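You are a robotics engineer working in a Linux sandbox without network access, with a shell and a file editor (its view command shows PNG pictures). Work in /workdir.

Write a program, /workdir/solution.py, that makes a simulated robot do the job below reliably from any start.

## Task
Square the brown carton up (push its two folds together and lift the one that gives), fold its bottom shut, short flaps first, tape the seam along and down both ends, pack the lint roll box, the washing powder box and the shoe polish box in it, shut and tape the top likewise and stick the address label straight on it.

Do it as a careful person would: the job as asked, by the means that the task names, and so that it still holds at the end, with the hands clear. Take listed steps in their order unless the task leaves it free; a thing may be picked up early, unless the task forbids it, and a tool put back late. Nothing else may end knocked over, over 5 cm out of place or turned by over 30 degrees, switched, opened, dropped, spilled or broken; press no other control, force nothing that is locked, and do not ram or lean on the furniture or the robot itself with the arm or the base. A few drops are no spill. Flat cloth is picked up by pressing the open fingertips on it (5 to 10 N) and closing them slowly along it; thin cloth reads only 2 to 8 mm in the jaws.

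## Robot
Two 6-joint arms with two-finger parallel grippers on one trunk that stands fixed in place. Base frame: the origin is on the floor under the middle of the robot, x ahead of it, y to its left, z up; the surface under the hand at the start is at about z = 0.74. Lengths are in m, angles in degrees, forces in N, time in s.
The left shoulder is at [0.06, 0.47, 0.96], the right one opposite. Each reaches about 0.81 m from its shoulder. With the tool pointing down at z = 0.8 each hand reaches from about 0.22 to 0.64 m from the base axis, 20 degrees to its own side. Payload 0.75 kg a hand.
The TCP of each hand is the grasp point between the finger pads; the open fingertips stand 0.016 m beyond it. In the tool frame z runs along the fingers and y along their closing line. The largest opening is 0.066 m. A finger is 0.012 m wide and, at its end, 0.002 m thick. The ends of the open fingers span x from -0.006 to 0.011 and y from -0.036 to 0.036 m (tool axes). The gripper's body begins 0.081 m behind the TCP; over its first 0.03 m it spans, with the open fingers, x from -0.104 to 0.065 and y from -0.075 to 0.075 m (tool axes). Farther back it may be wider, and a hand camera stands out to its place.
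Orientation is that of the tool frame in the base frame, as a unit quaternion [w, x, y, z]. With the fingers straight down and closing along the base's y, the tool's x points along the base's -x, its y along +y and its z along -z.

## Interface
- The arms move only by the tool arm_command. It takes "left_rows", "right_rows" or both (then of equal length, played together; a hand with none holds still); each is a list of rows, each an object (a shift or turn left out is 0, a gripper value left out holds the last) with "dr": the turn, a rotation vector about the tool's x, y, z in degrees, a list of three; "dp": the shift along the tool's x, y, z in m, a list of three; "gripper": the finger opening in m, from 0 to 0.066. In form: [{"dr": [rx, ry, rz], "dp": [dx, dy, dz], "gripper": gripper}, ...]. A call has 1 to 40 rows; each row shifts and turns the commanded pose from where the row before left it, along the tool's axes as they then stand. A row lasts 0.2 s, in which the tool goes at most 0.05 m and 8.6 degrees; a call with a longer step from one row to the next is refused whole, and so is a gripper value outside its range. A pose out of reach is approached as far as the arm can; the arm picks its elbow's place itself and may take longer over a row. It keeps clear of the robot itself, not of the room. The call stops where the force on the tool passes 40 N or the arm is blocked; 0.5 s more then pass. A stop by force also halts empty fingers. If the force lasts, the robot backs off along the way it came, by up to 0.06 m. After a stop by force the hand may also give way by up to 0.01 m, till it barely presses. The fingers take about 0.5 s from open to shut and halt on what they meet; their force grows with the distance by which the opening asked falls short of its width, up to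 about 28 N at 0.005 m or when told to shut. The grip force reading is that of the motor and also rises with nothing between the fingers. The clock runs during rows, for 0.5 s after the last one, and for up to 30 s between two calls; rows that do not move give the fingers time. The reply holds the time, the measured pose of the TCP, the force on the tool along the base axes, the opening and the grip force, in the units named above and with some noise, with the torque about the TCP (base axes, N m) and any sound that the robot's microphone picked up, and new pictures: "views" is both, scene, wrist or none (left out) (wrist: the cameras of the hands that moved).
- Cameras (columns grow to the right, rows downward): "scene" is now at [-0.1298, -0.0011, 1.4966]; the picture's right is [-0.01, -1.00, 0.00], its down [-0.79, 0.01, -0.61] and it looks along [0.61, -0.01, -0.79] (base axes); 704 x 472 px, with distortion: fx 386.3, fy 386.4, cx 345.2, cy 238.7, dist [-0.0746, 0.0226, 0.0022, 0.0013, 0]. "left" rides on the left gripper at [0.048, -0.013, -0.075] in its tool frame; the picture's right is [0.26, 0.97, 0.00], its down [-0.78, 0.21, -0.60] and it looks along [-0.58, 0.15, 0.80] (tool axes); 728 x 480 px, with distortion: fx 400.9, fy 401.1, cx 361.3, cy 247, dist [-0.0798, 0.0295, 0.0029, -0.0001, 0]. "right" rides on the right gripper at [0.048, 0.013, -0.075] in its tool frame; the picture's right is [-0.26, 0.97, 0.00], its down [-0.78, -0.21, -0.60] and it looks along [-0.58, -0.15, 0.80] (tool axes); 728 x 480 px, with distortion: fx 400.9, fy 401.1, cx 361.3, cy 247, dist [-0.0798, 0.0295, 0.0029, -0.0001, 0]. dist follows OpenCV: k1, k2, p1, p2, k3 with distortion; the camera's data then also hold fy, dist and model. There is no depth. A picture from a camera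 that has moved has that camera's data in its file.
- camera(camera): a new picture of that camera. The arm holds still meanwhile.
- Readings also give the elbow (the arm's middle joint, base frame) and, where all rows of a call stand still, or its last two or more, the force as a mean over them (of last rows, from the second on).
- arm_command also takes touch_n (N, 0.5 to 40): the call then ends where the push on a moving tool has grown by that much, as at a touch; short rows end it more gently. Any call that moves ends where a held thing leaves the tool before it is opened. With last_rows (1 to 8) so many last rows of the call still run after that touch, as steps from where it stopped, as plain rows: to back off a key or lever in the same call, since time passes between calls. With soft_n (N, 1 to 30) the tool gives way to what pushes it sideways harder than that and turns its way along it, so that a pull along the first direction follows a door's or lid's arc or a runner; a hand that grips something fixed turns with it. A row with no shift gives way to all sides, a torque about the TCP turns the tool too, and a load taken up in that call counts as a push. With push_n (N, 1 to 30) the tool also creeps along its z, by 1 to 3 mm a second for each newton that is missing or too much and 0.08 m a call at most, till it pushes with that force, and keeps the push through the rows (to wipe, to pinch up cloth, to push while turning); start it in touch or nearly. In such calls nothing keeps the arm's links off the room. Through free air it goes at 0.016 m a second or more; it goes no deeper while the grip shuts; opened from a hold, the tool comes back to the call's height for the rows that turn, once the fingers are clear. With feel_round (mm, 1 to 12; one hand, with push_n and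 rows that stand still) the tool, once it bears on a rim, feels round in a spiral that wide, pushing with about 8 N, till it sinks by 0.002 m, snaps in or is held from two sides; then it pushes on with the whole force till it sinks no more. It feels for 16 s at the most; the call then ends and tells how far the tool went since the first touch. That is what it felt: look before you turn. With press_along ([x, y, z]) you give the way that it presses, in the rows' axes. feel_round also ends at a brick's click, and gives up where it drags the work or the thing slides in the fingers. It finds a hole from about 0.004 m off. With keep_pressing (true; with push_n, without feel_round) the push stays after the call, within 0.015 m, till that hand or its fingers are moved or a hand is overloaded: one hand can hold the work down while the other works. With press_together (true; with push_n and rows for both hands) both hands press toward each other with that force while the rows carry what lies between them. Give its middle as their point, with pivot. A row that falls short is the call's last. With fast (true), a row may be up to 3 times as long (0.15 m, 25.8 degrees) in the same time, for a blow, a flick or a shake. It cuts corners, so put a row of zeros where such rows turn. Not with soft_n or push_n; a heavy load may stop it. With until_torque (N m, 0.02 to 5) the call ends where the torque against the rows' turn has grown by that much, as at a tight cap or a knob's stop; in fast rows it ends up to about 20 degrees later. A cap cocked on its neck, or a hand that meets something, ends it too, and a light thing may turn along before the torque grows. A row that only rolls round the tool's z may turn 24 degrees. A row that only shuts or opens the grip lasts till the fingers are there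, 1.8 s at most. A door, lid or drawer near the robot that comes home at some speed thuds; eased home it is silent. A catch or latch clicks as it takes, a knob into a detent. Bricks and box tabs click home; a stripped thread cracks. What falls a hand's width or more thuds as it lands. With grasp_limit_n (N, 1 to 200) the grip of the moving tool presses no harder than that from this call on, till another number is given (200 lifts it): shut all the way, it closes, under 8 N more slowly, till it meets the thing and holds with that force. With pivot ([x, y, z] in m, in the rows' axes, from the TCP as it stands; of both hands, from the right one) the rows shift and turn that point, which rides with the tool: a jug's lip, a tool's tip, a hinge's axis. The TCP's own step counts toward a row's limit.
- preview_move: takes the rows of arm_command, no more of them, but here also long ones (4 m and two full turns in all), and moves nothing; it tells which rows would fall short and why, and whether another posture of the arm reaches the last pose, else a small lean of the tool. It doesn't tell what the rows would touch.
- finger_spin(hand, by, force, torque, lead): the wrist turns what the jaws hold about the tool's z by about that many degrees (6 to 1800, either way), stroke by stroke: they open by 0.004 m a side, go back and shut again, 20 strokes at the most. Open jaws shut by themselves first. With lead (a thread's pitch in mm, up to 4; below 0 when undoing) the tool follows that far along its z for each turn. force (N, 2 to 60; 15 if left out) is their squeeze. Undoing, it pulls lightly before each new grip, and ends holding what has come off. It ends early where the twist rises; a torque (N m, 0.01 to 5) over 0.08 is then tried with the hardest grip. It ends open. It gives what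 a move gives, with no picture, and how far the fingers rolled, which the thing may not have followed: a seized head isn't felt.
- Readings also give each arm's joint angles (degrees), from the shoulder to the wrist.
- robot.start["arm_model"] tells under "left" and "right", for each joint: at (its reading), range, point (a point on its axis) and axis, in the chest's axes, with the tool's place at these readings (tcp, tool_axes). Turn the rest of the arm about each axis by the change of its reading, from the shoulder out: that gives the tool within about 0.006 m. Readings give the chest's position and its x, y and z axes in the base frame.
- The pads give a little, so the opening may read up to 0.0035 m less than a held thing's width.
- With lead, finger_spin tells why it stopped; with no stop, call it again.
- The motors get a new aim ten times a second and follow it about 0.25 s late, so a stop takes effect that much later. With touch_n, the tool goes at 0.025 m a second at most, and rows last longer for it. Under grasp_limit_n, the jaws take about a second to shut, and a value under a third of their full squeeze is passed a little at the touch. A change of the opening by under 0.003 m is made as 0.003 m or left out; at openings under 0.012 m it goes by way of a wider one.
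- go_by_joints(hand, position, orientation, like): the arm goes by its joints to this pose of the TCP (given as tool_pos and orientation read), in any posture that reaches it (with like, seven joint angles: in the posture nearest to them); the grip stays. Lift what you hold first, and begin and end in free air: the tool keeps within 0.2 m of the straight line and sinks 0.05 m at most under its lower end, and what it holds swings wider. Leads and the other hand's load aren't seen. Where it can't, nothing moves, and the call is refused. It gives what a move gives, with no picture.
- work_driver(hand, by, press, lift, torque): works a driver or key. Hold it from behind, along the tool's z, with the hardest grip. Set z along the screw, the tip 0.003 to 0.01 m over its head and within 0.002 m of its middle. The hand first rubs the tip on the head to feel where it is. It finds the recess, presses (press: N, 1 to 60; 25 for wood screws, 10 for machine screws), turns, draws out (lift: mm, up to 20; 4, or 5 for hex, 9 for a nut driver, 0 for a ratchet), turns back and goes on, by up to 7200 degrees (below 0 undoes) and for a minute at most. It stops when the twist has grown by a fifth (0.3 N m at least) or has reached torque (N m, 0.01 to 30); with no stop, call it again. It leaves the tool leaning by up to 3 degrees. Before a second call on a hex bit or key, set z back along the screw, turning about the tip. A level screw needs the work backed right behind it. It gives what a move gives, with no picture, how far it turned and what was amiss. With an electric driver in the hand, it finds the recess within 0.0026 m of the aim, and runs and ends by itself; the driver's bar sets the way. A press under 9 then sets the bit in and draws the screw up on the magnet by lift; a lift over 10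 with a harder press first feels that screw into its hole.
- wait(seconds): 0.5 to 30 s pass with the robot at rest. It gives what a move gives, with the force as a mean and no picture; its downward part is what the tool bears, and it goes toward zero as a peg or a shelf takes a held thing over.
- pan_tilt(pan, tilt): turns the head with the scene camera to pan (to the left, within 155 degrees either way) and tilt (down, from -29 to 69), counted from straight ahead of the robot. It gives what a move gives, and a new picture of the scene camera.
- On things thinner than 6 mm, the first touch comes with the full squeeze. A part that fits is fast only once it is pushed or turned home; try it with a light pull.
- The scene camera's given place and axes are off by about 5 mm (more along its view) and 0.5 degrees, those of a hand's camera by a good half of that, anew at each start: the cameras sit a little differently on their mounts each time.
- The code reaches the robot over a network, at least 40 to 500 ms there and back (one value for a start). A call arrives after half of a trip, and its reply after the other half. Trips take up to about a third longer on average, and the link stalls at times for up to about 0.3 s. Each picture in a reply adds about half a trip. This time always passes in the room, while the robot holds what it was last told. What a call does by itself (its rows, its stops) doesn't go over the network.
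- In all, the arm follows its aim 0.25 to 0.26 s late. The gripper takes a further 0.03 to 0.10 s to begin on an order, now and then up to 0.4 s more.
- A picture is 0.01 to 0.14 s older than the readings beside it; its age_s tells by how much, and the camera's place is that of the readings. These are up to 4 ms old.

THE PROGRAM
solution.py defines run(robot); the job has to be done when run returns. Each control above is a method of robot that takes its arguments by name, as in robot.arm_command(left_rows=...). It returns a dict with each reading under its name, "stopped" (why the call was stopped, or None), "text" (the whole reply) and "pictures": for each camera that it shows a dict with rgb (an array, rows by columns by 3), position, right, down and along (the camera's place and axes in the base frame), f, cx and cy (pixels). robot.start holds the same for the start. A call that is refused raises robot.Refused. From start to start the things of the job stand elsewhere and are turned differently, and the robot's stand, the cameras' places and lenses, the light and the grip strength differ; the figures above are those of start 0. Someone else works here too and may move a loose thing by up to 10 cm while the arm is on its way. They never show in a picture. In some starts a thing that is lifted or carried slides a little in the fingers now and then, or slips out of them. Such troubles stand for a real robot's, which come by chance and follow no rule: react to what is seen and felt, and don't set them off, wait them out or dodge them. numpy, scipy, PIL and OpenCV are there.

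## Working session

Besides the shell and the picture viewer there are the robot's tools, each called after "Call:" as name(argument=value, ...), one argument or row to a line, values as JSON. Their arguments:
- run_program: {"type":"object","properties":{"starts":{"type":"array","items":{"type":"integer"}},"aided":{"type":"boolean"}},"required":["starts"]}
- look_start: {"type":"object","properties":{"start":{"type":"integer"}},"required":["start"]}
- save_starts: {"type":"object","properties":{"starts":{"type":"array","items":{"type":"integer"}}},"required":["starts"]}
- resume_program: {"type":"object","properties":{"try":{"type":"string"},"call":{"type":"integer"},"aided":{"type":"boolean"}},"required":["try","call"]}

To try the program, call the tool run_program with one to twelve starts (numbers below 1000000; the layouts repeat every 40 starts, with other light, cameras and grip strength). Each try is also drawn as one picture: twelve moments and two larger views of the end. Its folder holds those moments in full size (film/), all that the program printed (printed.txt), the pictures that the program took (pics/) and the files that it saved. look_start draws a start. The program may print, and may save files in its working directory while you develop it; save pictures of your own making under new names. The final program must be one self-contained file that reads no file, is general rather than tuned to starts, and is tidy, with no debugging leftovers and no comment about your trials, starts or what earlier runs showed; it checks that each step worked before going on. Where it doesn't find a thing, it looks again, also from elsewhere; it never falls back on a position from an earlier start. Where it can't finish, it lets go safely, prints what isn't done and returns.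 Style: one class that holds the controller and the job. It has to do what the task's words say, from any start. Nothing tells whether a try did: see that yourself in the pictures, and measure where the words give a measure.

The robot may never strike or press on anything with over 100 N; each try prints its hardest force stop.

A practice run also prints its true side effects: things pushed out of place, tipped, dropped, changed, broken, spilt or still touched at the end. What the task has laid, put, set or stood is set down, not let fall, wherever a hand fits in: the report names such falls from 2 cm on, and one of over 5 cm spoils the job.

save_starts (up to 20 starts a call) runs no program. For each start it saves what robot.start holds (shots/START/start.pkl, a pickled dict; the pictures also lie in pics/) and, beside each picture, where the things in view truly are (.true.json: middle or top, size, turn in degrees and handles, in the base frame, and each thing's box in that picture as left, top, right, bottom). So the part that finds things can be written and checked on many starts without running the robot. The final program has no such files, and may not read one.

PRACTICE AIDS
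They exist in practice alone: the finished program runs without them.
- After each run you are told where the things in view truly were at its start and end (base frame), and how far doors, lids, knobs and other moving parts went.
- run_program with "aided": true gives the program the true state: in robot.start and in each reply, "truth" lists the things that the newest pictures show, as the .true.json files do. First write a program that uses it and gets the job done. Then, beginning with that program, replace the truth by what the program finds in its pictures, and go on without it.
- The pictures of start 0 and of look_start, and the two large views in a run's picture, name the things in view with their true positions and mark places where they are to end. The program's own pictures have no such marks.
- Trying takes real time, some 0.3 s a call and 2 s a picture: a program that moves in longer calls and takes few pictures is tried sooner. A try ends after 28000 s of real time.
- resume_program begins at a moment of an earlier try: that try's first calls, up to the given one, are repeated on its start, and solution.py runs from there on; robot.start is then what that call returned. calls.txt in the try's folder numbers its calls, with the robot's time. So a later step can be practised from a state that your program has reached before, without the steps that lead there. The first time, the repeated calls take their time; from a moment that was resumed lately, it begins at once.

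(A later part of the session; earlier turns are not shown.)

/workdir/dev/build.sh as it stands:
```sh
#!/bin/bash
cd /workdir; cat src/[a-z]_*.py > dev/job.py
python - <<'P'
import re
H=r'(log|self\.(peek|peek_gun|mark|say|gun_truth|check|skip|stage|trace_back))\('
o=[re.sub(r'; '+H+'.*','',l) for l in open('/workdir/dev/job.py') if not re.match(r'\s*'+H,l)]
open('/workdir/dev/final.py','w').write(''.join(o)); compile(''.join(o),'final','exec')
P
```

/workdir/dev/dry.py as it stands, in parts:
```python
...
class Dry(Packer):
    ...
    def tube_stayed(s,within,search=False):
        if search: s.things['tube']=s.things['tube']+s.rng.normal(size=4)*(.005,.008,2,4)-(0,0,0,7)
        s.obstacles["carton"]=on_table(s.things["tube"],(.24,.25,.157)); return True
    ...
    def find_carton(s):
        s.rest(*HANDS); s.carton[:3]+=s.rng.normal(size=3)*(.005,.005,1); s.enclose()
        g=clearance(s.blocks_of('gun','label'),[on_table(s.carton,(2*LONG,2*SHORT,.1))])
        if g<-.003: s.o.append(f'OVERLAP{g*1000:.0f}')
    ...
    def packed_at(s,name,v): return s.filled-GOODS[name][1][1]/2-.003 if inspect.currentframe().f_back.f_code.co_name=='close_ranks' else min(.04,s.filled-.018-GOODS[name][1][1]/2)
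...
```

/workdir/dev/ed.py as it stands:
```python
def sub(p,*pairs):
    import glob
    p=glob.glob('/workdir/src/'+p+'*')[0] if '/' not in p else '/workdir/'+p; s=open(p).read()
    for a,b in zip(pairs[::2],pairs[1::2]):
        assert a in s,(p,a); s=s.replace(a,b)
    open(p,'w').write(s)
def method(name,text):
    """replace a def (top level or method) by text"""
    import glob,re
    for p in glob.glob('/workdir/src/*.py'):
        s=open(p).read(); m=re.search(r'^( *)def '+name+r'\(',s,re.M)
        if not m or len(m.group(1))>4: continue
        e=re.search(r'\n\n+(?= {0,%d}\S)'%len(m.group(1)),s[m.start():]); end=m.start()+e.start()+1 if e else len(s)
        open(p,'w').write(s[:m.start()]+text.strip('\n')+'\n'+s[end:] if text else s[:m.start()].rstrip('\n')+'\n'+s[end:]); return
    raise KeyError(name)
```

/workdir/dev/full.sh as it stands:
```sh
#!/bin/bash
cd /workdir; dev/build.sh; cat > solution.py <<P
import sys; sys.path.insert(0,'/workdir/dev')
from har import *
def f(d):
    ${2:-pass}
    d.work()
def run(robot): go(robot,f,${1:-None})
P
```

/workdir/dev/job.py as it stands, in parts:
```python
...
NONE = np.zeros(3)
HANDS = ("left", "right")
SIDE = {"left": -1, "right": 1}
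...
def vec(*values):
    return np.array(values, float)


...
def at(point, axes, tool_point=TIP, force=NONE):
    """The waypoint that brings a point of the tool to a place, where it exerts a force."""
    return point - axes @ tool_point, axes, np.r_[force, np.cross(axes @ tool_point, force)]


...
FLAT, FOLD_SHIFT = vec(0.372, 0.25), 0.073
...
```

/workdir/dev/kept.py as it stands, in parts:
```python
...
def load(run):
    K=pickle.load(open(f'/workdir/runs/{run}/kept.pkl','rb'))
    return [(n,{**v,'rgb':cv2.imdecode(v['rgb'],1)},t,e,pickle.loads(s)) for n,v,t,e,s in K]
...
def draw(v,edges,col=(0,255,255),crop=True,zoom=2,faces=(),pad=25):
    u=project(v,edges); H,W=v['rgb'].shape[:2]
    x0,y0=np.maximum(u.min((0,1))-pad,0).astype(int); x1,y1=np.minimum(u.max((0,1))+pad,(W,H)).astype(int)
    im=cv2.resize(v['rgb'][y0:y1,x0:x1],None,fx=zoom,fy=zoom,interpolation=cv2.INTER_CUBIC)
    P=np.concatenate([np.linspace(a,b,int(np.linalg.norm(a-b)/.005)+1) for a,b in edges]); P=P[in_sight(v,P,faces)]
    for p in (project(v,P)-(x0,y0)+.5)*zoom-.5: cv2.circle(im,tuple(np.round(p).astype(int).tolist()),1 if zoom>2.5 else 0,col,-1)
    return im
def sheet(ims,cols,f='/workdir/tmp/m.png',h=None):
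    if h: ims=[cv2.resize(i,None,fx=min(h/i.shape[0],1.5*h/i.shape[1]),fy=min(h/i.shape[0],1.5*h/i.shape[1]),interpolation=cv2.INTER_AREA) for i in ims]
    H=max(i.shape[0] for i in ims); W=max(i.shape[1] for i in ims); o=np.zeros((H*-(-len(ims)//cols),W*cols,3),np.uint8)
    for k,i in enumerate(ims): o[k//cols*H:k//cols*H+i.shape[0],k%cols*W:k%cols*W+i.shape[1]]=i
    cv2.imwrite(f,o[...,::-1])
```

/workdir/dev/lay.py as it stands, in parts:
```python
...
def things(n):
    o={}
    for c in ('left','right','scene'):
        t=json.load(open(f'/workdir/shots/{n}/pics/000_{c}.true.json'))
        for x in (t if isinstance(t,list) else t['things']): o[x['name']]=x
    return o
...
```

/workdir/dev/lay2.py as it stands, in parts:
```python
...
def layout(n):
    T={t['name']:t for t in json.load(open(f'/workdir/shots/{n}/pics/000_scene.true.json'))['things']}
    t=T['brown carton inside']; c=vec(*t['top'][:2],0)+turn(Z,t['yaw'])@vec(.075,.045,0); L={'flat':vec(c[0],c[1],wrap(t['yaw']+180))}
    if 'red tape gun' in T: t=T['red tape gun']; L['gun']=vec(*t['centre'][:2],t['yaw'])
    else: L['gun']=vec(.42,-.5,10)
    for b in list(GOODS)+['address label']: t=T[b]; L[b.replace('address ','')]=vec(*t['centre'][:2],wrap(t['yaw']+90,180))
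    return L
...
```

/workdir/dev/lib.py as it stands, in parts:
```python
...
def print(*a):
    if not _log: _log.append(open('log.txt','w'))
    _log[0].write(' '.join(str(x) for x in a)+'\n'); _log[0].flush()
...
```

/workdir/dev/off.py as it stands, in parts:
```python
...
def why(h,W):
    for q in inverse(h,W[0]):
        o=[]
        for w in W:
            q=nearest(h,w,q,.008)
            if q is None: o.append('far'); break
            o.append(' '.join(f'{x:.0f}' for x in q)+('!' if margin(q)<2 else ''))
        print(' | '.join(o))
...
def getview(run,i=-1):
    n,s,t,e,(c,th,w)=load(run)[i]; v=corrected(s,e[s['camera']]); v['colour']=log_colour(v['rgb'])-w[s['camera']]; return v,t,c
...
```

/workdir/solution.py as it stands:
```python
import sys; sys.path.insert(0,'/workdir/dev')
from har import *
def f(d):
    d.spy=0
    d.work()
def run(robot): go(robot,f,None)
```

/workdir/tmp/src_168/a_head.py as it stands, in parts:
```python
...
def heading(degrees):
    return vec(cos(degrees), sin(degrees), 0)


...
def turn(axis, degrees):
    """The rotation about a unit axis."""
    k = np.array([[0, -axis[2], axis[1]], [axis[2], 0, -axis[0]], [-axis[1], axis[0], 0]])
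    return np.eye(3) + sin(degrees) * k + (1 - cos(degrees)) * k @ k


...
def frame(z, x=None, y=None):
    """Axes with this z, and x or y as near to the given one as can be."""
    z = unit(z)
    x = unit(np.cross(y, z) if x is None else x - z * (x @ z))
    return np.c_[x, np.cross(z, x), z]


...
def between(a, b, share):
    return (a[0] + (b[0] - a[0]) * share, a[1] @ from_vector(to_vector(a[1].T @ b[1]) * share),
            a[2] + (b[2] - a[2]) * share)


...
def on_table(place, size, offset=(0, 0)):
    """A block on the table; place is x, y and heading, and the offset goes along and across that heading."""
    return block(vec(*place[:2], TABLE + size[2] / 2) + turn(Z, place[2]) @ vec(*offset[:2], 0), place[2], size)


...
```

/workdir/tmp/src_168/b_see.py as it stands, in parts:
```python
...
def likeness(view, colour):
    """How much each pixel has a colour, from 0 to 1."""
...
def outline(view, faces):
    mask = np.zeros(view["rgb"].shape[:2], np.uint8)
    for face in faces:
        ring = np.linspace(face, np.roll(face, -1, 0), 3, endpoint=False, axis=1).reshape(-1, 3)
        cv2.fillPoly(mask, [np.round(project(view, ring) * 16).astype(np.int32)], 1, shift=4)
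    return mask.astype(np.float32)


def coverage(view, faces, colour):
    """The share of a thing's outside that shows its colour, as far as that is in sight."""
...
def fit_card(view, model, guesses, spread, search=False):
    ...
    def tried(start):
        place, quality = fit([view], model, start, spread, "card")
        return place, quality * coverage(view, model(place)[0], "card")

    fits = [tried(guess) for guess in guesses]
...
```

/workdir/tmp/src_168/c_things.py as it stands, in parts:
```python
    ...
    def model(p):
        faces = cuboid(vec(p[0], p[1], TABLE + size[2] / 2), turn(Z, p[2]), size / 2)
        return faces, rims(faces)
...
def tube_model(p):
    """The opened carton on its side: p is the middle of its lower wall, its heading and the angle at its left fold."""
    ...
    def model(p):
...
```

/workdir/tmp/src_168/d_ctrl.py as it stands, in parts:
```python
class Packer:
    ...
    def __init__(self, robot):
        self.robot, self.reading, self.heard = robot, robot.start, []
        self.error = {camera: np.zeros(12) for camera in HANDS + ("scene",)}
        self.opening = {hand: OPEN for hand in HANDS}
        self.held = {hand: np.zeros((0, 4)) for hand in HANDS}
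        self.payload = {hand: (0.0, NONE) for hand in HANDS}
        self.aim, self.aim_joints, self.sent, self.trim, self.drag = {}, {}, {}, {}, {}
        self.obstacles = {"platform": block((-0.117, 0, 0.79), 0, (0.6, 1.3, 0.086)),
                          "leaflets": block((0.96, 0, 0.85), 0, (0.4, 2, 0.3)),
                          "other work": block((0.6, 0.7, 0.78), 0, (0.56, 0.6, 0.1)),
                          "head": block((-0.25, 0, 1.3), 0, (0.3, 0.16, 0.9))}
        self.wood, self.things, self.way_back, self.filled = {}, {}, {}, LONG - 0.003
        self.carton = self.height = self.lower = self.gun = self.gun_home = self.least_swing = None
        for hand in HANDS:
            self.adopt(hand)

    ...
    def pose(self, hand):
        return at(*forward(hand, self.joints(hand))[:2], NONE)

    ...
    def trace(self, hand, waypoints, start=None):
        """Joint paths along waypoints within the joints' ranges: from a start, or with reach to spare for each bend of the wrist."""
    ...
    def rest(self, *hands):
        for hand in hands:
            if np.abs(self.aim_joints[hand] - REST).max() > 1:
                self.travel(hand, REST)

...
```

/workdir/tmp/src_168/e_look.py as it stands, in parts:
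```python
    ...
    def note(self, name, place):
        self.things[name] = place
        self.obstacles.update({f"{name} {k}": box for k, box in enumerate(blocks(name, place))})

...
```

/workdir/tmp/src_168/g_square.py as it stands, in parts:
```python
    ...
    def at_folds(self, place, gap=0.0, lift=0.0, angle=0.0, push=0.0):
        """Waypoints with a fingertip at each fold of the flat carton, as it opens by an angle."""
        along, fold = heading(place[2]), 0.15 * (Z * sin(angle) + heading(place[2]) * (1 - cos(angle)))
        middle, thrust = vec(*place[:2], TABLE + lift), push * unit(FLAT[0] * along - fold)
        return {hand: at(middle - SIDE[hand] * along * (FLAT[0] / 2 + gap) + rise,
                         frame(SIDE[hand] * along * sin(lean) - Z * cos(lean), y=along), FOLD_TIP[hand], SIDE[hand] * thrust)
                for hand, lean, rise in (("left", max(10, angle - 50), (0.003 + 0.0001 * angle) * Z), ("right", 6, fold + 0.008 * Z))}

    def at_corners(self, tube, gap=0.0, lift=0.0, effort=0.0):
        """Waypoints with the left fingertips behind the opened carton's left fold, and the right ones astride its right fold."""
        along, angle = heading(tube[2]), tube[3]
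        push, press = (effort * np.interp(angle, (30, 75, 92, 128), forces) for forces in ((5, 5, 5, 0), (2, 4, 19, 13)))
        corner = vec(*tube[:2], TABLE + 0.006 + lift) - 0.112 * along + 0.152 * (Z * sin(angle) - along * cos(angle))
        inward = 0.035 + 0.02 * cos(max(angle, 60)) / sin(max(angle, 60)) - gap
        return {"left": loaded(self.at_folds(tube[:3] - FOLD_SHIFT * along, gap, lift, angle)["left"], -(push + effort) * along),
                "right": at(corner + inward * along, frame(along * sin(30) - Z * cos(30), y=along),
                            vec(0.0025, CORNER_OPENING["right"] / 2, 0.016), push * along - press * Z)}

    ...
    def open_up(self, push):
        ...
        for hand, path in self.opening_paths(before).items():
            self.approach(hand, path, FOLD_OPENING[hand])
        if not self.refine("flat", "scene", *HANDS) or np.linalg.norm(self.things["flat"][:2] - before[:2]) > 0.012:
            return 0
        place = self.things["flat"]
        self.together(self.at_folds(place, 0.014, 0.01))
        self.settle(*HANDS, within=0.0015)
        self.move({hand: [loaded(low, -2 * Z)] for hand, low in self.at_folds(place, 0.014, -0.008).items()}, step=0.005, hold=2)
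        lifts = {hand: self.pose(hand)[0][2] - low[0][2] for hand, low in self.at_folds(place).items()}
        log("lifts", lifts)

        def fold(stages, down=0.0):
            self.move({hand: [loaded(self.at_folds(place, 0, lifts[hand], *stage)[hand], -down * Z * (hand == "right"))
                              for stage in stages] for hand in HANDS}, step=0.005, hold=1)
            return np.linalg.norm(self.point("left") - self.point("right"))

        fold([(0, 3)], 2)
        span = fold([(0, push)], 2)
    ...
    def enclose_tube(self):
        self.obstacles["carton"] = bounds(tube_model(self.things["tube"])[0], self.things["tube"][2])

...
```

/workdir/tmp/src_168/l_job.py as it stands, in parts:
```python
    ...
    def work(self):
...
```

View /workdir/runs/168_start49/film.png

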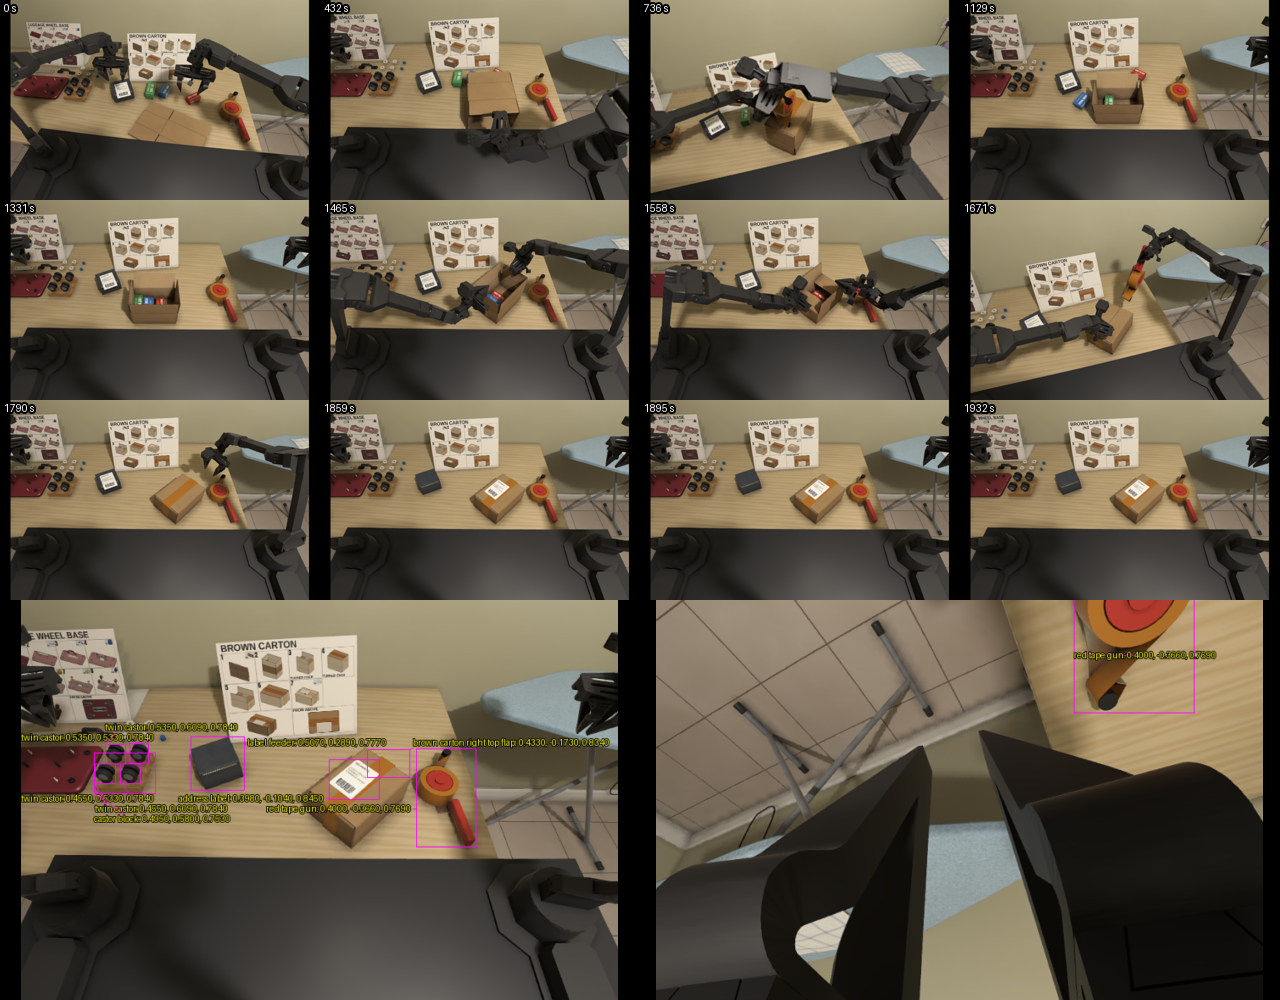

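```bash
cd /workdir; cp dev/final.py solution.py; cat dev/dry.py; grep -n "stopped" runs/168*/log.txt | cut -c1-260; sed -n '/STAGE1 /,/STAGE2/p' runs/168_start72/log.txt | tail -12 | cut -c1-200
```

```text
"""dry run of the whole job on ideal arms: dry.py seed layouts"""
from lay2 import *
import time,traceback,inspect
from multiprocessing import Pool
job.log=lambda *a:None
class R:
    start=pickle.load(open('/workdir/shots/0/start.pkl','rb'))
    class Refused(Exception): pass
job.fit=lambda v,m,g,*a,**k:(np.array(g,float),g[-1])
class Dry(Packer):
    def __init__(s,L,seed):
        s.o=[]; s.q={h:REST.copy() for h in HANDS}; s.rng=np.random.default_rng(seed); s.hits={}; s.leads=0
        super().__init__(R); s.aim_joints=s.q
        for a,p in L.items(): s.note(a,p)
    def nop(s,*a,**k): return True
    peek=peek_gun=mark=say=gun_truth=check=skip=stage=look=survey=settle=calibrate=measure_gun=locate=nop
    def joints(s,h): return s.q[h]
    def call(s,*a,**k): return {'stopped':None,'text':''}
    def play(s,poses,grip,**k): s.opening.update(grip); s.heard.append('rip'); return True
    def width(s,h):
        f=inspect.currentframe().f_back
        return GOODS[f.f_locals['name']][1][1] if 'name' in f.f_locals else .022
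    def command(s,h,q,load):
        f=inspect.currentframe().f_back.f_back; names=[]
        while f: names.append(f.f_code.co_name); f=f.f_back
        if 'travel' not in names:
            w=next(n for n in names if n not in ('move','go','shift','together','set_grip','let_go','pinch','roll','press','lift_off','<listcomp>'))
            if w not in ('slide','take_box','carry_box','take_gun','take_label','put_gun_back'):
                b=s.spheres(h,q); G={k.split()[0]:9 for k in s.obstacles}
                for k,x in s.obstacles.items(): G[k.split()[0]]=min(G[k.split()[0]],gap_to(b[:-2],x))
                G['arm']=gap_between(b,s.spheres(OTHER[h],s.q[OTHER[h]]))+.008+('together' in names)
                for k,g in G.items():
                    if g<0 and k not in('carton','flat'): s.hits[w,h[0],k]=min(s.hits.get((w,h[0],k),0),round(g*1000))
        return super().command(h,q,load)
    def refine(s,name,*c): s.note(name,s.things[name]+s.rng.normal(size=3)*(.002,.002,1)); return True
    def tube_stayed(s,within,search=False):
        if search: s.things['tube']=s.things['tube']+s.rng.normal(size=4)*(.005,.008,2,4)-(0,0,0,7)
        s.obstacles["carton"]=on_table(s.things["tube"],(.24,.25,.157)); return True
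    def carton_stayed(s,*a): s.carton[:3]+=s.rng.normal(size=3)*(.002,.002,.5); return True
    def find_carton(s):
        s.rest(*HANDS); s.carton[:3]+=s.rng.normal(size=3)*(.005,.005,1); s.enclose()
        g=clearance(s.blocks_of('gun','label'),[on_table(s.carton,(2*LONG,2*SHORT,.1))])
        if g<-.003: s.o.append(f'OVERLAP{g*1000:.0f}')
    def fit_carton(s,*a,**k): return s.carton.copy(),s.carton[6]
    def tape_share(s,*a): return 1
    def roller_lead(s):
        f=inspect.currentframe().f_back; L=f.f_locals
        if f.f_code.co_name=='tape_near_end': return vec(0,0,-.01 if 'sink' in L else -.007)
        return s.rim()[1]*.02*('z' in L)
    def packed_at(s,name,v): return s.filled-GOODS[name][1][1]/2-.003 if inspect.currentframe().f_back.f_code.co_name=='close_ranks' else min(.04,s.filled-.018-GOODS[name][1][1]/2)
    def label_slip(s,*a): s.held['left']=np.zeros((0,4)); return s.rng.normal(size=3)*(.003,.003,2)
    def label_on_carton(s): return s.label_place()
    def carry_box(s,b,*a): s.o.append('c'+b[0]); super().carry_box(b,*a)
    def slide(s,b,*a): s.o.append('s'+b[0]); super().slide(b,*a)
    def pack_box(s,b,h,g): s.o.append('P'+b[0]+h[0]); super().pack_box(b,h,g)
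    def trace_back(s): s.o.append('FAIL '+str(sys.exc_info()[1])+' '+'<'.join(f.name for f in traceback.extract_tb(sys.exc_info()[2])[:0:-1])); s.withdraw=s.nop
def one(n):
    t=time.time(); d=Dry(layout(n),n+1000*int(sys.argv[1])); job.print=d.nop
    try: d.work()
    except Exception: d.o.append(traceback.format_exc()[-400:])
    r=f"{n}: {' '.join(d.o)} "+' '.join(f"[{'.'.join(k)}{g}]" for k,g in d.hits.items() if g<-1); print(r,flush=True)
if __name__=='__main__': Pool(2).map(one,[int(a) for a in sys.argv[2:]] or range(40),1)
runs/168_start72/log.txt:15:#144 r [ 0.384 -0.222  0.864] e[ -8  37 -11] F[0 0 0] w0.041 q[ 23  16 111  36  54 -12] stopped in row 14 (right hand): the force on the tool passed its limit at 51 N (the readings are from after the stop); the commanded pose is now
#132 T carton:[0.351, -0.091, 0.742] y-78 t0 lw=22
== mark 132 opened t=241
tube [  0.357  -0.087 102.172  15.867] 0.24961193772696258
#138 T carton:[0.351, -0.091, 0.742] y-78 t0 lw=22
#144 r [ 0.384 -0.222  0.864] e[ -8  37 -11] F[0 0 0] w0.041 q[ 23  16 111  36  54 -12] stopped in row 14 (right hand): the force on the tool passed its limit at 51 N (the readings are from after the 
found tube [  0.342  -0.058 103.406  27.819] 0.2317608484579984
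#150 T carton:[0.34, -0.063, 0.742] y-77 t0 lw=31
tube [  0.341  -0.059 103.257  28.894] 0.22416109927604558
#155 T carton:[0.34, -0.063, 0.742] y-77 t0 lw=31
found tube [  0.36   -0.166 103.284 102.181] 0.3137497123047483
#168 T carton:[0.365, -0.168, 0.742] y-77 t0 lw=76
== mark 168 STAGE2 t=330
```

Call:
run_program(
  starts=[100],
)

```text
start 100: the program ran to its end; ended at 1905 s after 898 calls; force stops 0; side effects: none; picture: runs/169_start100/film.png
truly, at the start (base frame, m): brown carton middle [0.344, -0.021, 0.742], turned -85.0 degrees; lint roll box middle [0.622, 0.142, 0.763], turned -4.0 degrees; brown carton inside top [0.3, -0.026, 0.818], turned -85.0 degrees; washing powder box middle [0.581, -0.037, 0.76], turned -114.0 degrees; shoe polish box middle [0.578, -0.193, 0.758], turned -85.0 degrees; address label middle [0.458, 0.213, 0.815], turned -85.0 degrees; brown carton left wall middle [0.341, 0.014, 0.748], turned to 2.0 degrees (shut 90.0, open 0.0); brown carton left top flap middle [0.425, 0.022, 0.748], turned to 0.0 degrees (shut 90.0, open 0.0); label feeder middle [0.484, 0.215, 0.777], turned -85.0 degrees; brown carton left bottom flap middle [0.256, 0.006, 0.748], turned to 0.0 degrees (shut 90.0, open 0.0); brown carton front top flap middle [0.432, -0.013, 0.742], turned to 0.0 degrees (shut 90.0, open 0.0); brown carton front bottom flap middle [0.256, -0.03, 0.742], turned to 0.0 degrees (shut 90.0, open 0.0); brown carton back bottom flap middle [0.27, -0.179, 0.751], turned to 0.0 degrees (shut 90.0, open 0.0); brown carton back wall middle [0.358, -0.171, 0.751], turned to 178.0 degrees (shut 90.0, open 0.0); brown carton back top flap middle [0.446, -0.162, 0.751], turned to 0.0 degrees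 (shut 90.0, open 0.0); red tape gun middle [0.392, -0.352, 0.769], turned -2.0 degrees
truly, at the end (base frame, m): brown carton middle [0.436, -0.055, 0.792], turned -43.0 degrees; address label middle [0.402, -0.095, 0.845], turned -132.0 degrees; twin castor middle [0.505, 0.482, 0.784], turned -90.0 degrees; twin castor middle [0.505, 0.558, 0.784], turned -90.0 degrees; red tape gun middle [0.381, -0.351, 0.769], turned -2.0 degrees; twin castor middle [0.585, 0.482, 0.784], turned -90.0 degrees; twin castor middle [0.585, 0.558, 0.784], turned -90.0 degrees; castor block middle [0.545, 0.53, 0.753], turned -90.0 degrees
truly, parts that move: brown carton left wall turns from 90 (shut) to 0 (open) degrees: 2 at the start, 2 to 135 on the way, 89.5 at the end; brown carton left top flap turns from 90 (shut) to 0 (open) degrees: 0 at the start, -13.5 to 100.1 on the way, 90 at the end; brown carton left bottom flap turns from 90 (shut) to 0 (open) degrees: 0 at the start, -13.6 to 102.9 on the way, 89.7 at the end; brown carton front top flap turns from 90 (shut) to 0 (open) degrees: 0 at the start, -86.9 to 90.3 on the way, 90.3 at the end; brown carton front bottom flap turns from 90 (shut) to 0 (open) degrees: 0 at the start, -1.2 to 90.9 on the way, 90.1 at the end; brown carton back bottom flap turns from 90 (shut) to 0 (open) degrees: 0 at the start, -22 to 90.3 on the way, 90 at the end; brown carton back wall turns from 90 (shut) to 0 (open) degrees: 178 at the start, 45 to 178 on the way, 90.5 at the end; brown carton back top flap turns from 90 (shut) to 0 (open) degrees: 0 at the start, -1.7 to 90.8 on the way, 90.2 at the end
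```

```bash
cd /workdir; cat runs/169_start100/printed.txt; ls runs/169_start100/ runs/169_start100/film; ls runs/169_start100/pics | wc -l; sed -n '/STAGE1 /,/opened/p' runs/168_start72/log.txt | cut -c1-200; df -h /workdir | tail -1; cd dev; cat > f1.py <<'E'
from off import *
run='168_start72'; L=load(run); ims=[]
for i,(n,s,t,e,x) in enumerate(L):
    if n in (132,150,168):
        v,t,c=getview(run,i); P={132:(.355,-.087,102.2,16.9),150:(.342,-.058,103.4,27.8),168:(.36,-.166,103.3,102.2)}[n]
        ims.append(draw(v,tube_model(vec(*P))[1],zoom=3,faces=tube_model(vec(*P))[0])); print(n,{k:(x.get('now'),x.get('centre')) for k,x in t.items() if 'wall' in k})
sheet(ims,3)
E
python f1.py
```

```text
runs/169_start100/:
calls.txt
film
film.png
pics
printed.txt
solution.py

runs/169_start100/film:
00_0s.png
01_445s.png
02_890s.png
03_1062s.png
04_1254s.png
05_1407s.png
06_1540s.png
07_1735s.png
08_1777s.png
09_1830s.png
10_1869s.png
11_1905s.png
244
== mark 86 STAGE1 t=136
refine flat [ 0.448 -0.15  89.704] [0.001 0.    0.081] 0.23922949460379353
slid flat [ 0.447 -0.15  89.623] [  0.36   -0.165 102.   ]
#108 T carton:[0.453, -0.081, 0.742] y-91 t0 lw=2
== mark 108 flat t=192
refine flat [  0.362  -0.165 102.325] [-0.001 -0.003  0.096] 0.21812206859917613
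lifts {'left': np.float64(-0.006134118661098253), 'right': np.float64(-0.006619563094417025)}
gives 0.013379193625202901
found tube [  0.355  -0.087 102.235  16.921] 0.25517542758541956
#132 T carton:[0.351, -0.091, 0.742] y-78 t0 lw=22
== mark 132 opened t=241
/dev/vda        252G  4.1G   78G   6% /
132 {'left wall': (21.599999999999994, [0.344, -0.06, 0.748]), 'back wall': (158.4, [0.379, -0.228, 0.801]), 'right wall': (2.0, [0.45, -0.266, 0.744])}
150 {'left wall': (31.30000000000001, [0.342, -0.051, 0.773]), 'back wall': (148.7, [0.368, -0.188, 0.824]), 'right wall': (2.0, [0.45, -0.266, 0.744])}
168 {'left wall': (76.0, [0.33, -0.017, 0.784]), 'back wall': (104.0, [0.373, -0.204, 0.891]), 'right wall': (2.0, [0.45, -0.266, 0.744])}
```

```bash
cd /workdir; stat -c '%y %n' solution.py runs/169_start100/* runs/168_start*/film.png runs/162_start*/film.png | cut -c12-19,36-; ls runs/168_start49/pics | wc -l
```

```text
23:36:29 solution.py
00:00:00 runs/169_start100/calls.txt
00:08:40 runs/169_start100/film
00:00:00 runs/169_start100/film.png
00:08:08 runs/169_start100/pics
23:36:59 runs/169_start100/printed.txt
23:36:58 runs/169_start100/solution.py
00:00:00 runs/168_start42/film.png
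00:00:00 runs/168_start45/film.png
00:00:00 runs/168_start49/film.png
00:00:00 runs/168_start53/film.png
00:00:00 runs/168_start72/film.png
00:00:00 runs/162_start49/film.png
00:00:00 runs/162_start50/film.png
00:00:00 runs/162_start51/film.png
00:00:00 runs/162_start54/film.png
250
```

View /workdir/tmp/m.png

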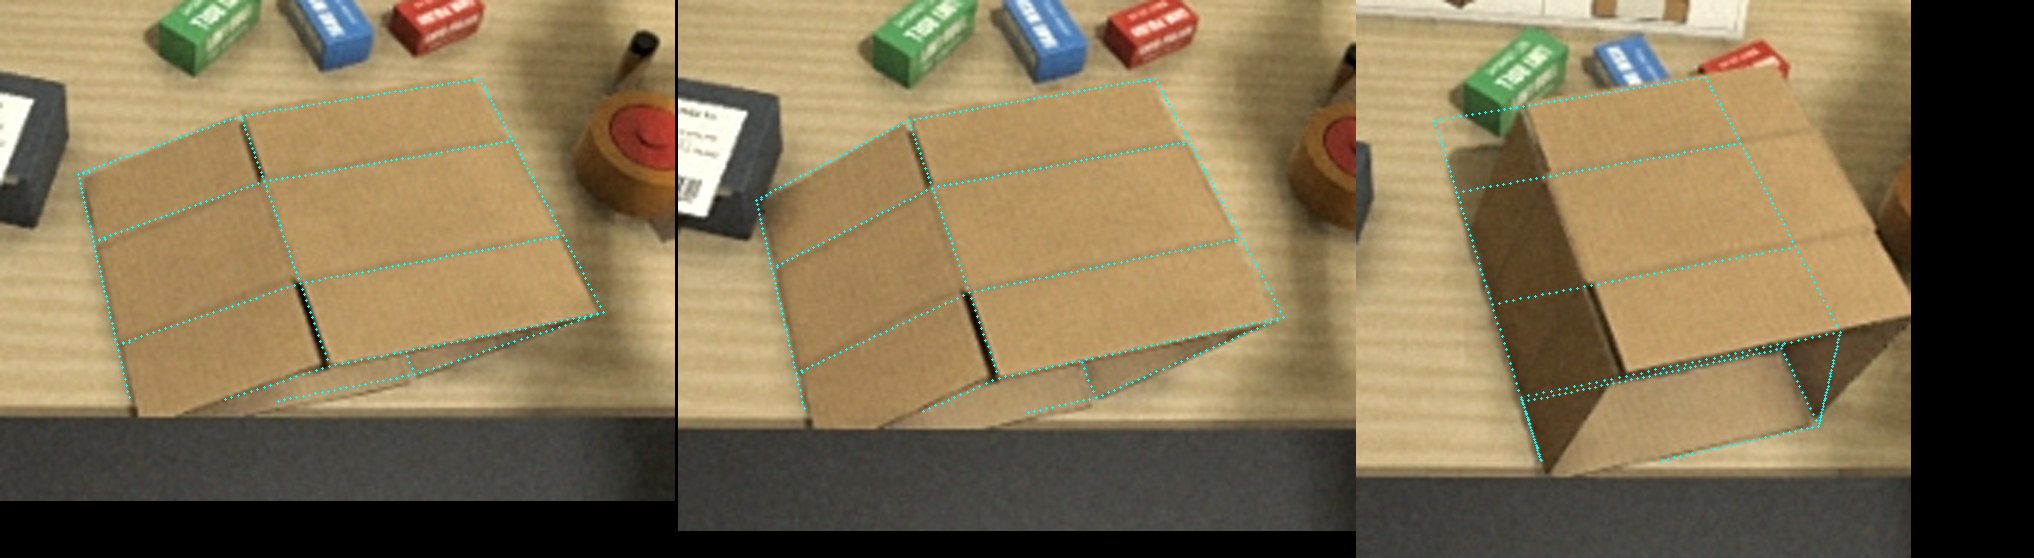

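```bash
cd /workdir; for r in 169_start100 168_start45 168_start49 162_start50; do echo $r $(stat -c '%y' runs/$r/pics/*.png | cut -c12-19 | awk 'NR%12==1' | tr '\n' ' '); done; uptime; cd dev; cat > f1.py <<'E'
from off import *
import re,glob
def spill(view,faces):
    mask=outline(view,faces); ring=(cv2.dilate(mask,np.ones((21,21)))-cv2.dilate(mask,np.ones((5,5))))>0
    return likeness(view,'card')[ring].mean()
for lg in sorted(glob.glob('/workdir/runs/16[28]*/log.txt')):
    run=lg.split('/')[3]; L=load(run)
    for P,n in re.findall(r'found tube \[(.*)\] .*\n#(\d+)',open(lg).read()):
        P=vec(*map(float,P.split()))
        if P[3]<50: continue
        i=[k for k,x in enumerate(L) if x[0]==int(n)][0]; v,t,c=getview(run,i); o=[]
        for a in (50,70,85,100):
            p,q=fit([v],tube_model,(*P[:3],a),(.02,.02,8,10),'card'); F=tube_model(p)[0]; o.append(f"{p[3]:.0f} q{q:.2f} c{coverage(v,F,'card'):.2f} s{spill(v,F):.2f}")
        print(run,n,round(t['left wall']['now']),' | '.join(o))
E
python f1.py
```

```text
169_start100 00:00:00 00:00:00 00:00:00 00:00:00 00:00:00 00:00:00 00:00:00 00:00:00 00:00:00 00:00:00 00:00:00
168_start45 00:00:00 00:00:00 00:00:00 00:00:00 00:00:00 00:00:00 00:00:00 00:00:00 00:00:00 00:00:00
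168_start49 00:00:00 00:00:00 00:00:00 00:00:00 00:00:00 00:00:00 00:00:00 00:00:00 00:00:00 00:00:00 00:00:00
162_start50 00:00:00 00:00:00 00:00:00 00:00:00 00:00:00 00:00:00 00:00:00 00:00:00 00:00:00 00:00:00 00:00:00
 00:12:09 up  3:19,  0 users,  load average: 0.04, 0.01, 0.01
162_start50 215 12 76 q0.19 c0.98 s0.04 | 81 q0.31 c0.97 s0.02 | 81 q0.31 c0.97 s0.02 | 81 q0.31 c0.97 s0.02
162_start51 229 8 71 q0.19 c0.87 s0.09 | 81 q0.36 c0.98 s0.03 | 81 q0.36 c0.98 s0.03 | 96 q0.27 c0.96 s0.23
162_start54 158 77 76 q0.29 c0.91 s0.01 | 77 q0.32 c0.97 s0.01 | 77 q0.33 c0.97 s0.01 | 77 q0.32 c0.97 s0.01
168_start42 216 77 61 q0.16 c0.91 s0.14 | 78 q0.32 c0.91 s0.07 | 77 q0.32 c0.92 s0.08 | 77 q0.31 c0.93 s0.08
168_start45 181 78 78 q0.32 c0.98 s0.03 | 78 q0.33 c0.98 s0.03 | 78 q0.33 c0.98 s0.03 | 99 q0.21 c0.94 s0.27
168_start49 182 22 78 q0.34 c0.98 s0.01 | 77 q0.34 c0.98 s0.01 | 77 q0.34 c0.98 s0.01 | 78 q0.34 c0.98 s0.01
168_start49 198 78 84 q0.33 c0.86 s0.01 | 85 q0.36 c0.93 s0.01 | 85 q0.37 c0.93 s0.01 | 85 q0.37 c0.92 s0.01
168_start53 200 22 79 q0.31 c0.96 s0.01 | 79 q0.32 c0.96 s0.01 | 79 q0.32 c0.97 s0.01 | 79 q0.31 c0.97 s0.01
168_start72 168 76 77 q0.30 c0.98 s0.09 | 77 q0.31 c0.98 s0.09 | 77 q0.31 c0.98 s0.09 | 102 q0.24 c0.92 s0.25
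```

```bash
cd /workdir/dev; python - <<'E'
from ed import *
sub('b_','''        return place, quality * coverage(view, model(place)[0], "card")
''','''        mask = outline(view, model(place)[0])
        ring = cv2.dilate(mask, np.ones((21, 21))) - cv2.dilate(mask, np.ones((5, 5)))
        left_over = (likeness(view, "card") * ring).sum() / max(ring.sum(), 1)
        return place, quality * coverage(view, model(place)[0], "card") * min(1, 1.08 - left_over)
''')
sub('g_','''self.at_folds(tube[:3] - FOLD_SHIFT * along, gap, lift, angle)["left"], -(push + effort) * along),''',
'''self.at_folds(tube[:3] - FOLD_SHIFT * along, gap, lift + self.felt["left"], angle)["left"],
                               -(push + effort) * along - effort * Z),''',
'''        lifts = {hand: self.pose(hand)[0][2] - low[0][2] for hand, low in self.at_folds(place).items()}
        log("lifts", lifts)''','''        self.felt = {hand: self.pose(hand)[0][2] - low[0][2] for hand, low in self.at_folds(place).items()}
        log("lifts", self.felt)''','lifts[hand], *stage','self.felt[hand], *stage')
sub('d_','''        self.payload = {hand: (0.0, NONE) for hand in HANDS}
''','''        self.payload = {hand: (0.0, NONE) for hand in HANDS}
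        self.felt = {hand: 0.0 for hand in HANDS}
''')
sub('dev/dry.py','''    def tube_stayed(s,within,search=False):
        if search: s.things['tube']=s.things['tube']+s.rng.normal(size=4)*(.005,.008,2,4)-(0,0,0,7)
        s.obstacles["carton"]=on_table(s.things["tube"],(.24,.25,.157)); return True
''','''    def tube_stayed(s): s.things['tube']=s.things['tube']+s.rng.normal(size=4)*(.001,.001,.3,1); return True
    def find_tube(s):
        s.rest(*HANDS); t=s.things['tube']; f=s.things['flat']
        if inspect.currentframe().f_back.f_code.co_name=='square_up': t=vec(*(f-.006*heading(f[2])),79)
        s.things['tube']=t+s.rng.normal(size=4)*(.004,.006,1.5,3); s.enclose_tube(); return s.things['tube'][3]
    def find_fallen_gun(s): return s.gun_home+vec(-.005,0,0)+s.rng.normal(size=3)*(.003,.003,1.5),0
''','''def packed_at(s,name,v): return''','''def packed_at(s,name): s.find_carton(); return''','''s.note(a,p)
''','''s.note(a,p)
        s.gun_home=s.things['gun']
''',"'take_gun','take_label','put_gun_back'","'take_gun','raise_gun','lay_gun','restore_gun','take_label','put_gun_back'")
E
./build.sh; time OMP_NUM_THREADS=1 python dry.py 1 2>&1 | sort -n | cut -c1-250
```

```text
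0: sl cl Pll sw cw Pwr Psr 
1: sf sl cl Pll sw Pwr Psr 
2: cs sf cl sw sw Pll sw Pwr Psr [fold.l.label-9]
3: cs sf cl cl Pll sw Pwr Psr 
4: cs cw cl sf cl Pll Pwr Psr 
5: cs cw cl cl Pll Pwr Psr 
6: sf sl Pll cw Pwr cs Psr 
7: cw sl cl Plr Pwr Psr OVERLAP-5 
8: sf sl cl Pll cw Pwr ss Psr 
9: cs sf cl cw Pll Pwl Psr 
10: cw cl sf sf cl Pll Pwr cs Psr 
11: sf sl cl Pll Pwl Psr [pack_box.l.label-4]
12: cs sf sw cw Pll Pwr Psr 
13: cs sl cl sw cw Pll Pwl Psr 
14: cs cw sl cl Pll Pwr Psr 
15: cs cw sl cl Plr Pwr Psr 
16: cl sf cl Pll cw Pwr cs Psr 
17: cw cl sf cl Pll Pwr cs Psr 
18: cs sf sl Pll Pwr Psr [fold.l.label-2]
19: cs cl Pll cw Pwr Psr [fold.l.label-8]
20: cs sf sl sw cw Pll Pwl Psr 
21: cs cw sf FAIL the left arm can't reach its work approach<overbend<square_up 
22: cs sf sl cl Pll sw Pwr Psr 
23: sf cw ss Pll Pwl Psr 
24: sl cl sw cw Pll Pwl Psr 
25: cl ss cs Pll cw Pwr Psl 
26: cs cl sw cw Pll Pwl Psr 
27: sf FAIL the left arm can't reach its work approach<overbend<square_up 
28: cs sf sw cw cl Pll Pwl Psr [overbend.r.gun-3]
29: cl sf cw Pll Pwl cs Psr 
30: cw sf sl ss cs Pll Pwl Psl 
31: sf sw cw Pll Pwl Psr 
32: sf Pwr sl Plr ss Psr 
33: sf cw Pll Pwl Psl 
34: cs sf cl Pll sw Pwr Psr 
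35: Pll sw cw Pwl cs Psr 
36: cl Pll cw Pwr Psr 
37: cs sf cw Pll sw Pwl Psr 
38: cs sf sw cw Pll Pwl Psr 
39: cs cw cl sf Plr Pwr Psr [fold.l.label-7]
real	4m34.885s
user	8m53.648s
sys	0m0.219s
```

```bash
cd /workdir/dev; cat > f2.py <<'E'
from dry import *
from off import why
job.log=lambda *a:None
class D(Dry):
    def approach(s,h,W,g=None):
        if not s.trace(h,W): print(s.things['flat'],s.things['tube']); why(h,[between(a,b,t) for a,b in zip(W,W[1:]) for t in (0,.5,.75,1)])
        super().approach(h,W,g)
for n in (21,27):
    d=D(layout(n),n+1000); job.print=d.nop; d.work()
E
python f2.py
```

```text
[  0.3591  -0.1226 101.0646] [  0.3409  -0.0609 102.8499  21.2369]
56 31 96 5 43 66 | 56 34 97 5 40 65 | 56 35 97 6 39 65 | 56 36 97 6 38 65 | 56 36 97 6 38 65 | 55 36 102 28 20 43 | 55 37 103 59 14 13 | 55 39 104 101 15 -29
56 31 96 -175 -43 -114! | 56 34 97 -175 -40 -115! | 56 35 97 -174 -39 -115! | 56 36 97 -174 -38 -115! | 56 36 97 -174 -38 -115! | 55 36 102 -152 -20 -137 | 55 37 103 -121 -14 -167 | 55 39 104 -79 -15 -209!
[ 0.3402 -0.1041 97.3289] [ 0.335  -0.116  98.3215 70.6968]
57 34 93 15 35 55 | 57 36 93 16 33 53 | 57 38 93 16 31 53 | 57 39 93 17 30 52 | 57 39 93 17 30 52 | 55 37 102 48 18 21 | 54 37 106 75 17 -8 | 53 37 109 102 19 -35
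57 34 93 -165 -35 -125 | 57 36 93 -164 -33 -127 | 57 38 93 -164 -31 -127 | 57 39 93 -163 -30 -128 | 57 39 93 -163 -30 -128 | 55 37 102 -132 -18 -159 | 54 37 106 -105 -17 -188! | 53 37 109 -78 -19 -215!
```

```bash
cd /workdir/dev; python - <<'E'
from ed import *
sub('g_','''        return {hand: at(middle - SIDE[hand] * along * (FLAT[0] / 2 + gap) + rise,
                         frame(''','''        return {hand: at(middle - SIDE[hand] * along * (FLAT[0] / 2 + gap) + rise, turn(along, 0.45 * max(0, lean - 10))
                         @ frame(''')
E
./build.sh; OMP_NUM_THREADS=1 python dry.py 1 21 27 32 5 28 39 2>&1 | sort -n | cut -c1-250; ./full.sh None "d.spy=0"
```

```text
5: cs cw cl cl Pll Pwr Psr 
21: cs cw sf sl cl Pll Pwr Psr 
27: sf sl cl Plr cw Pwr Psr 
28: cs sf sw cw cl Pll Pwl Psr [overbend.r.gun-3]
32: sf Pwr sl Plr ss Psr 
39: FAIL there is no room to square the carton squaring_place<make_room<square_up 
```

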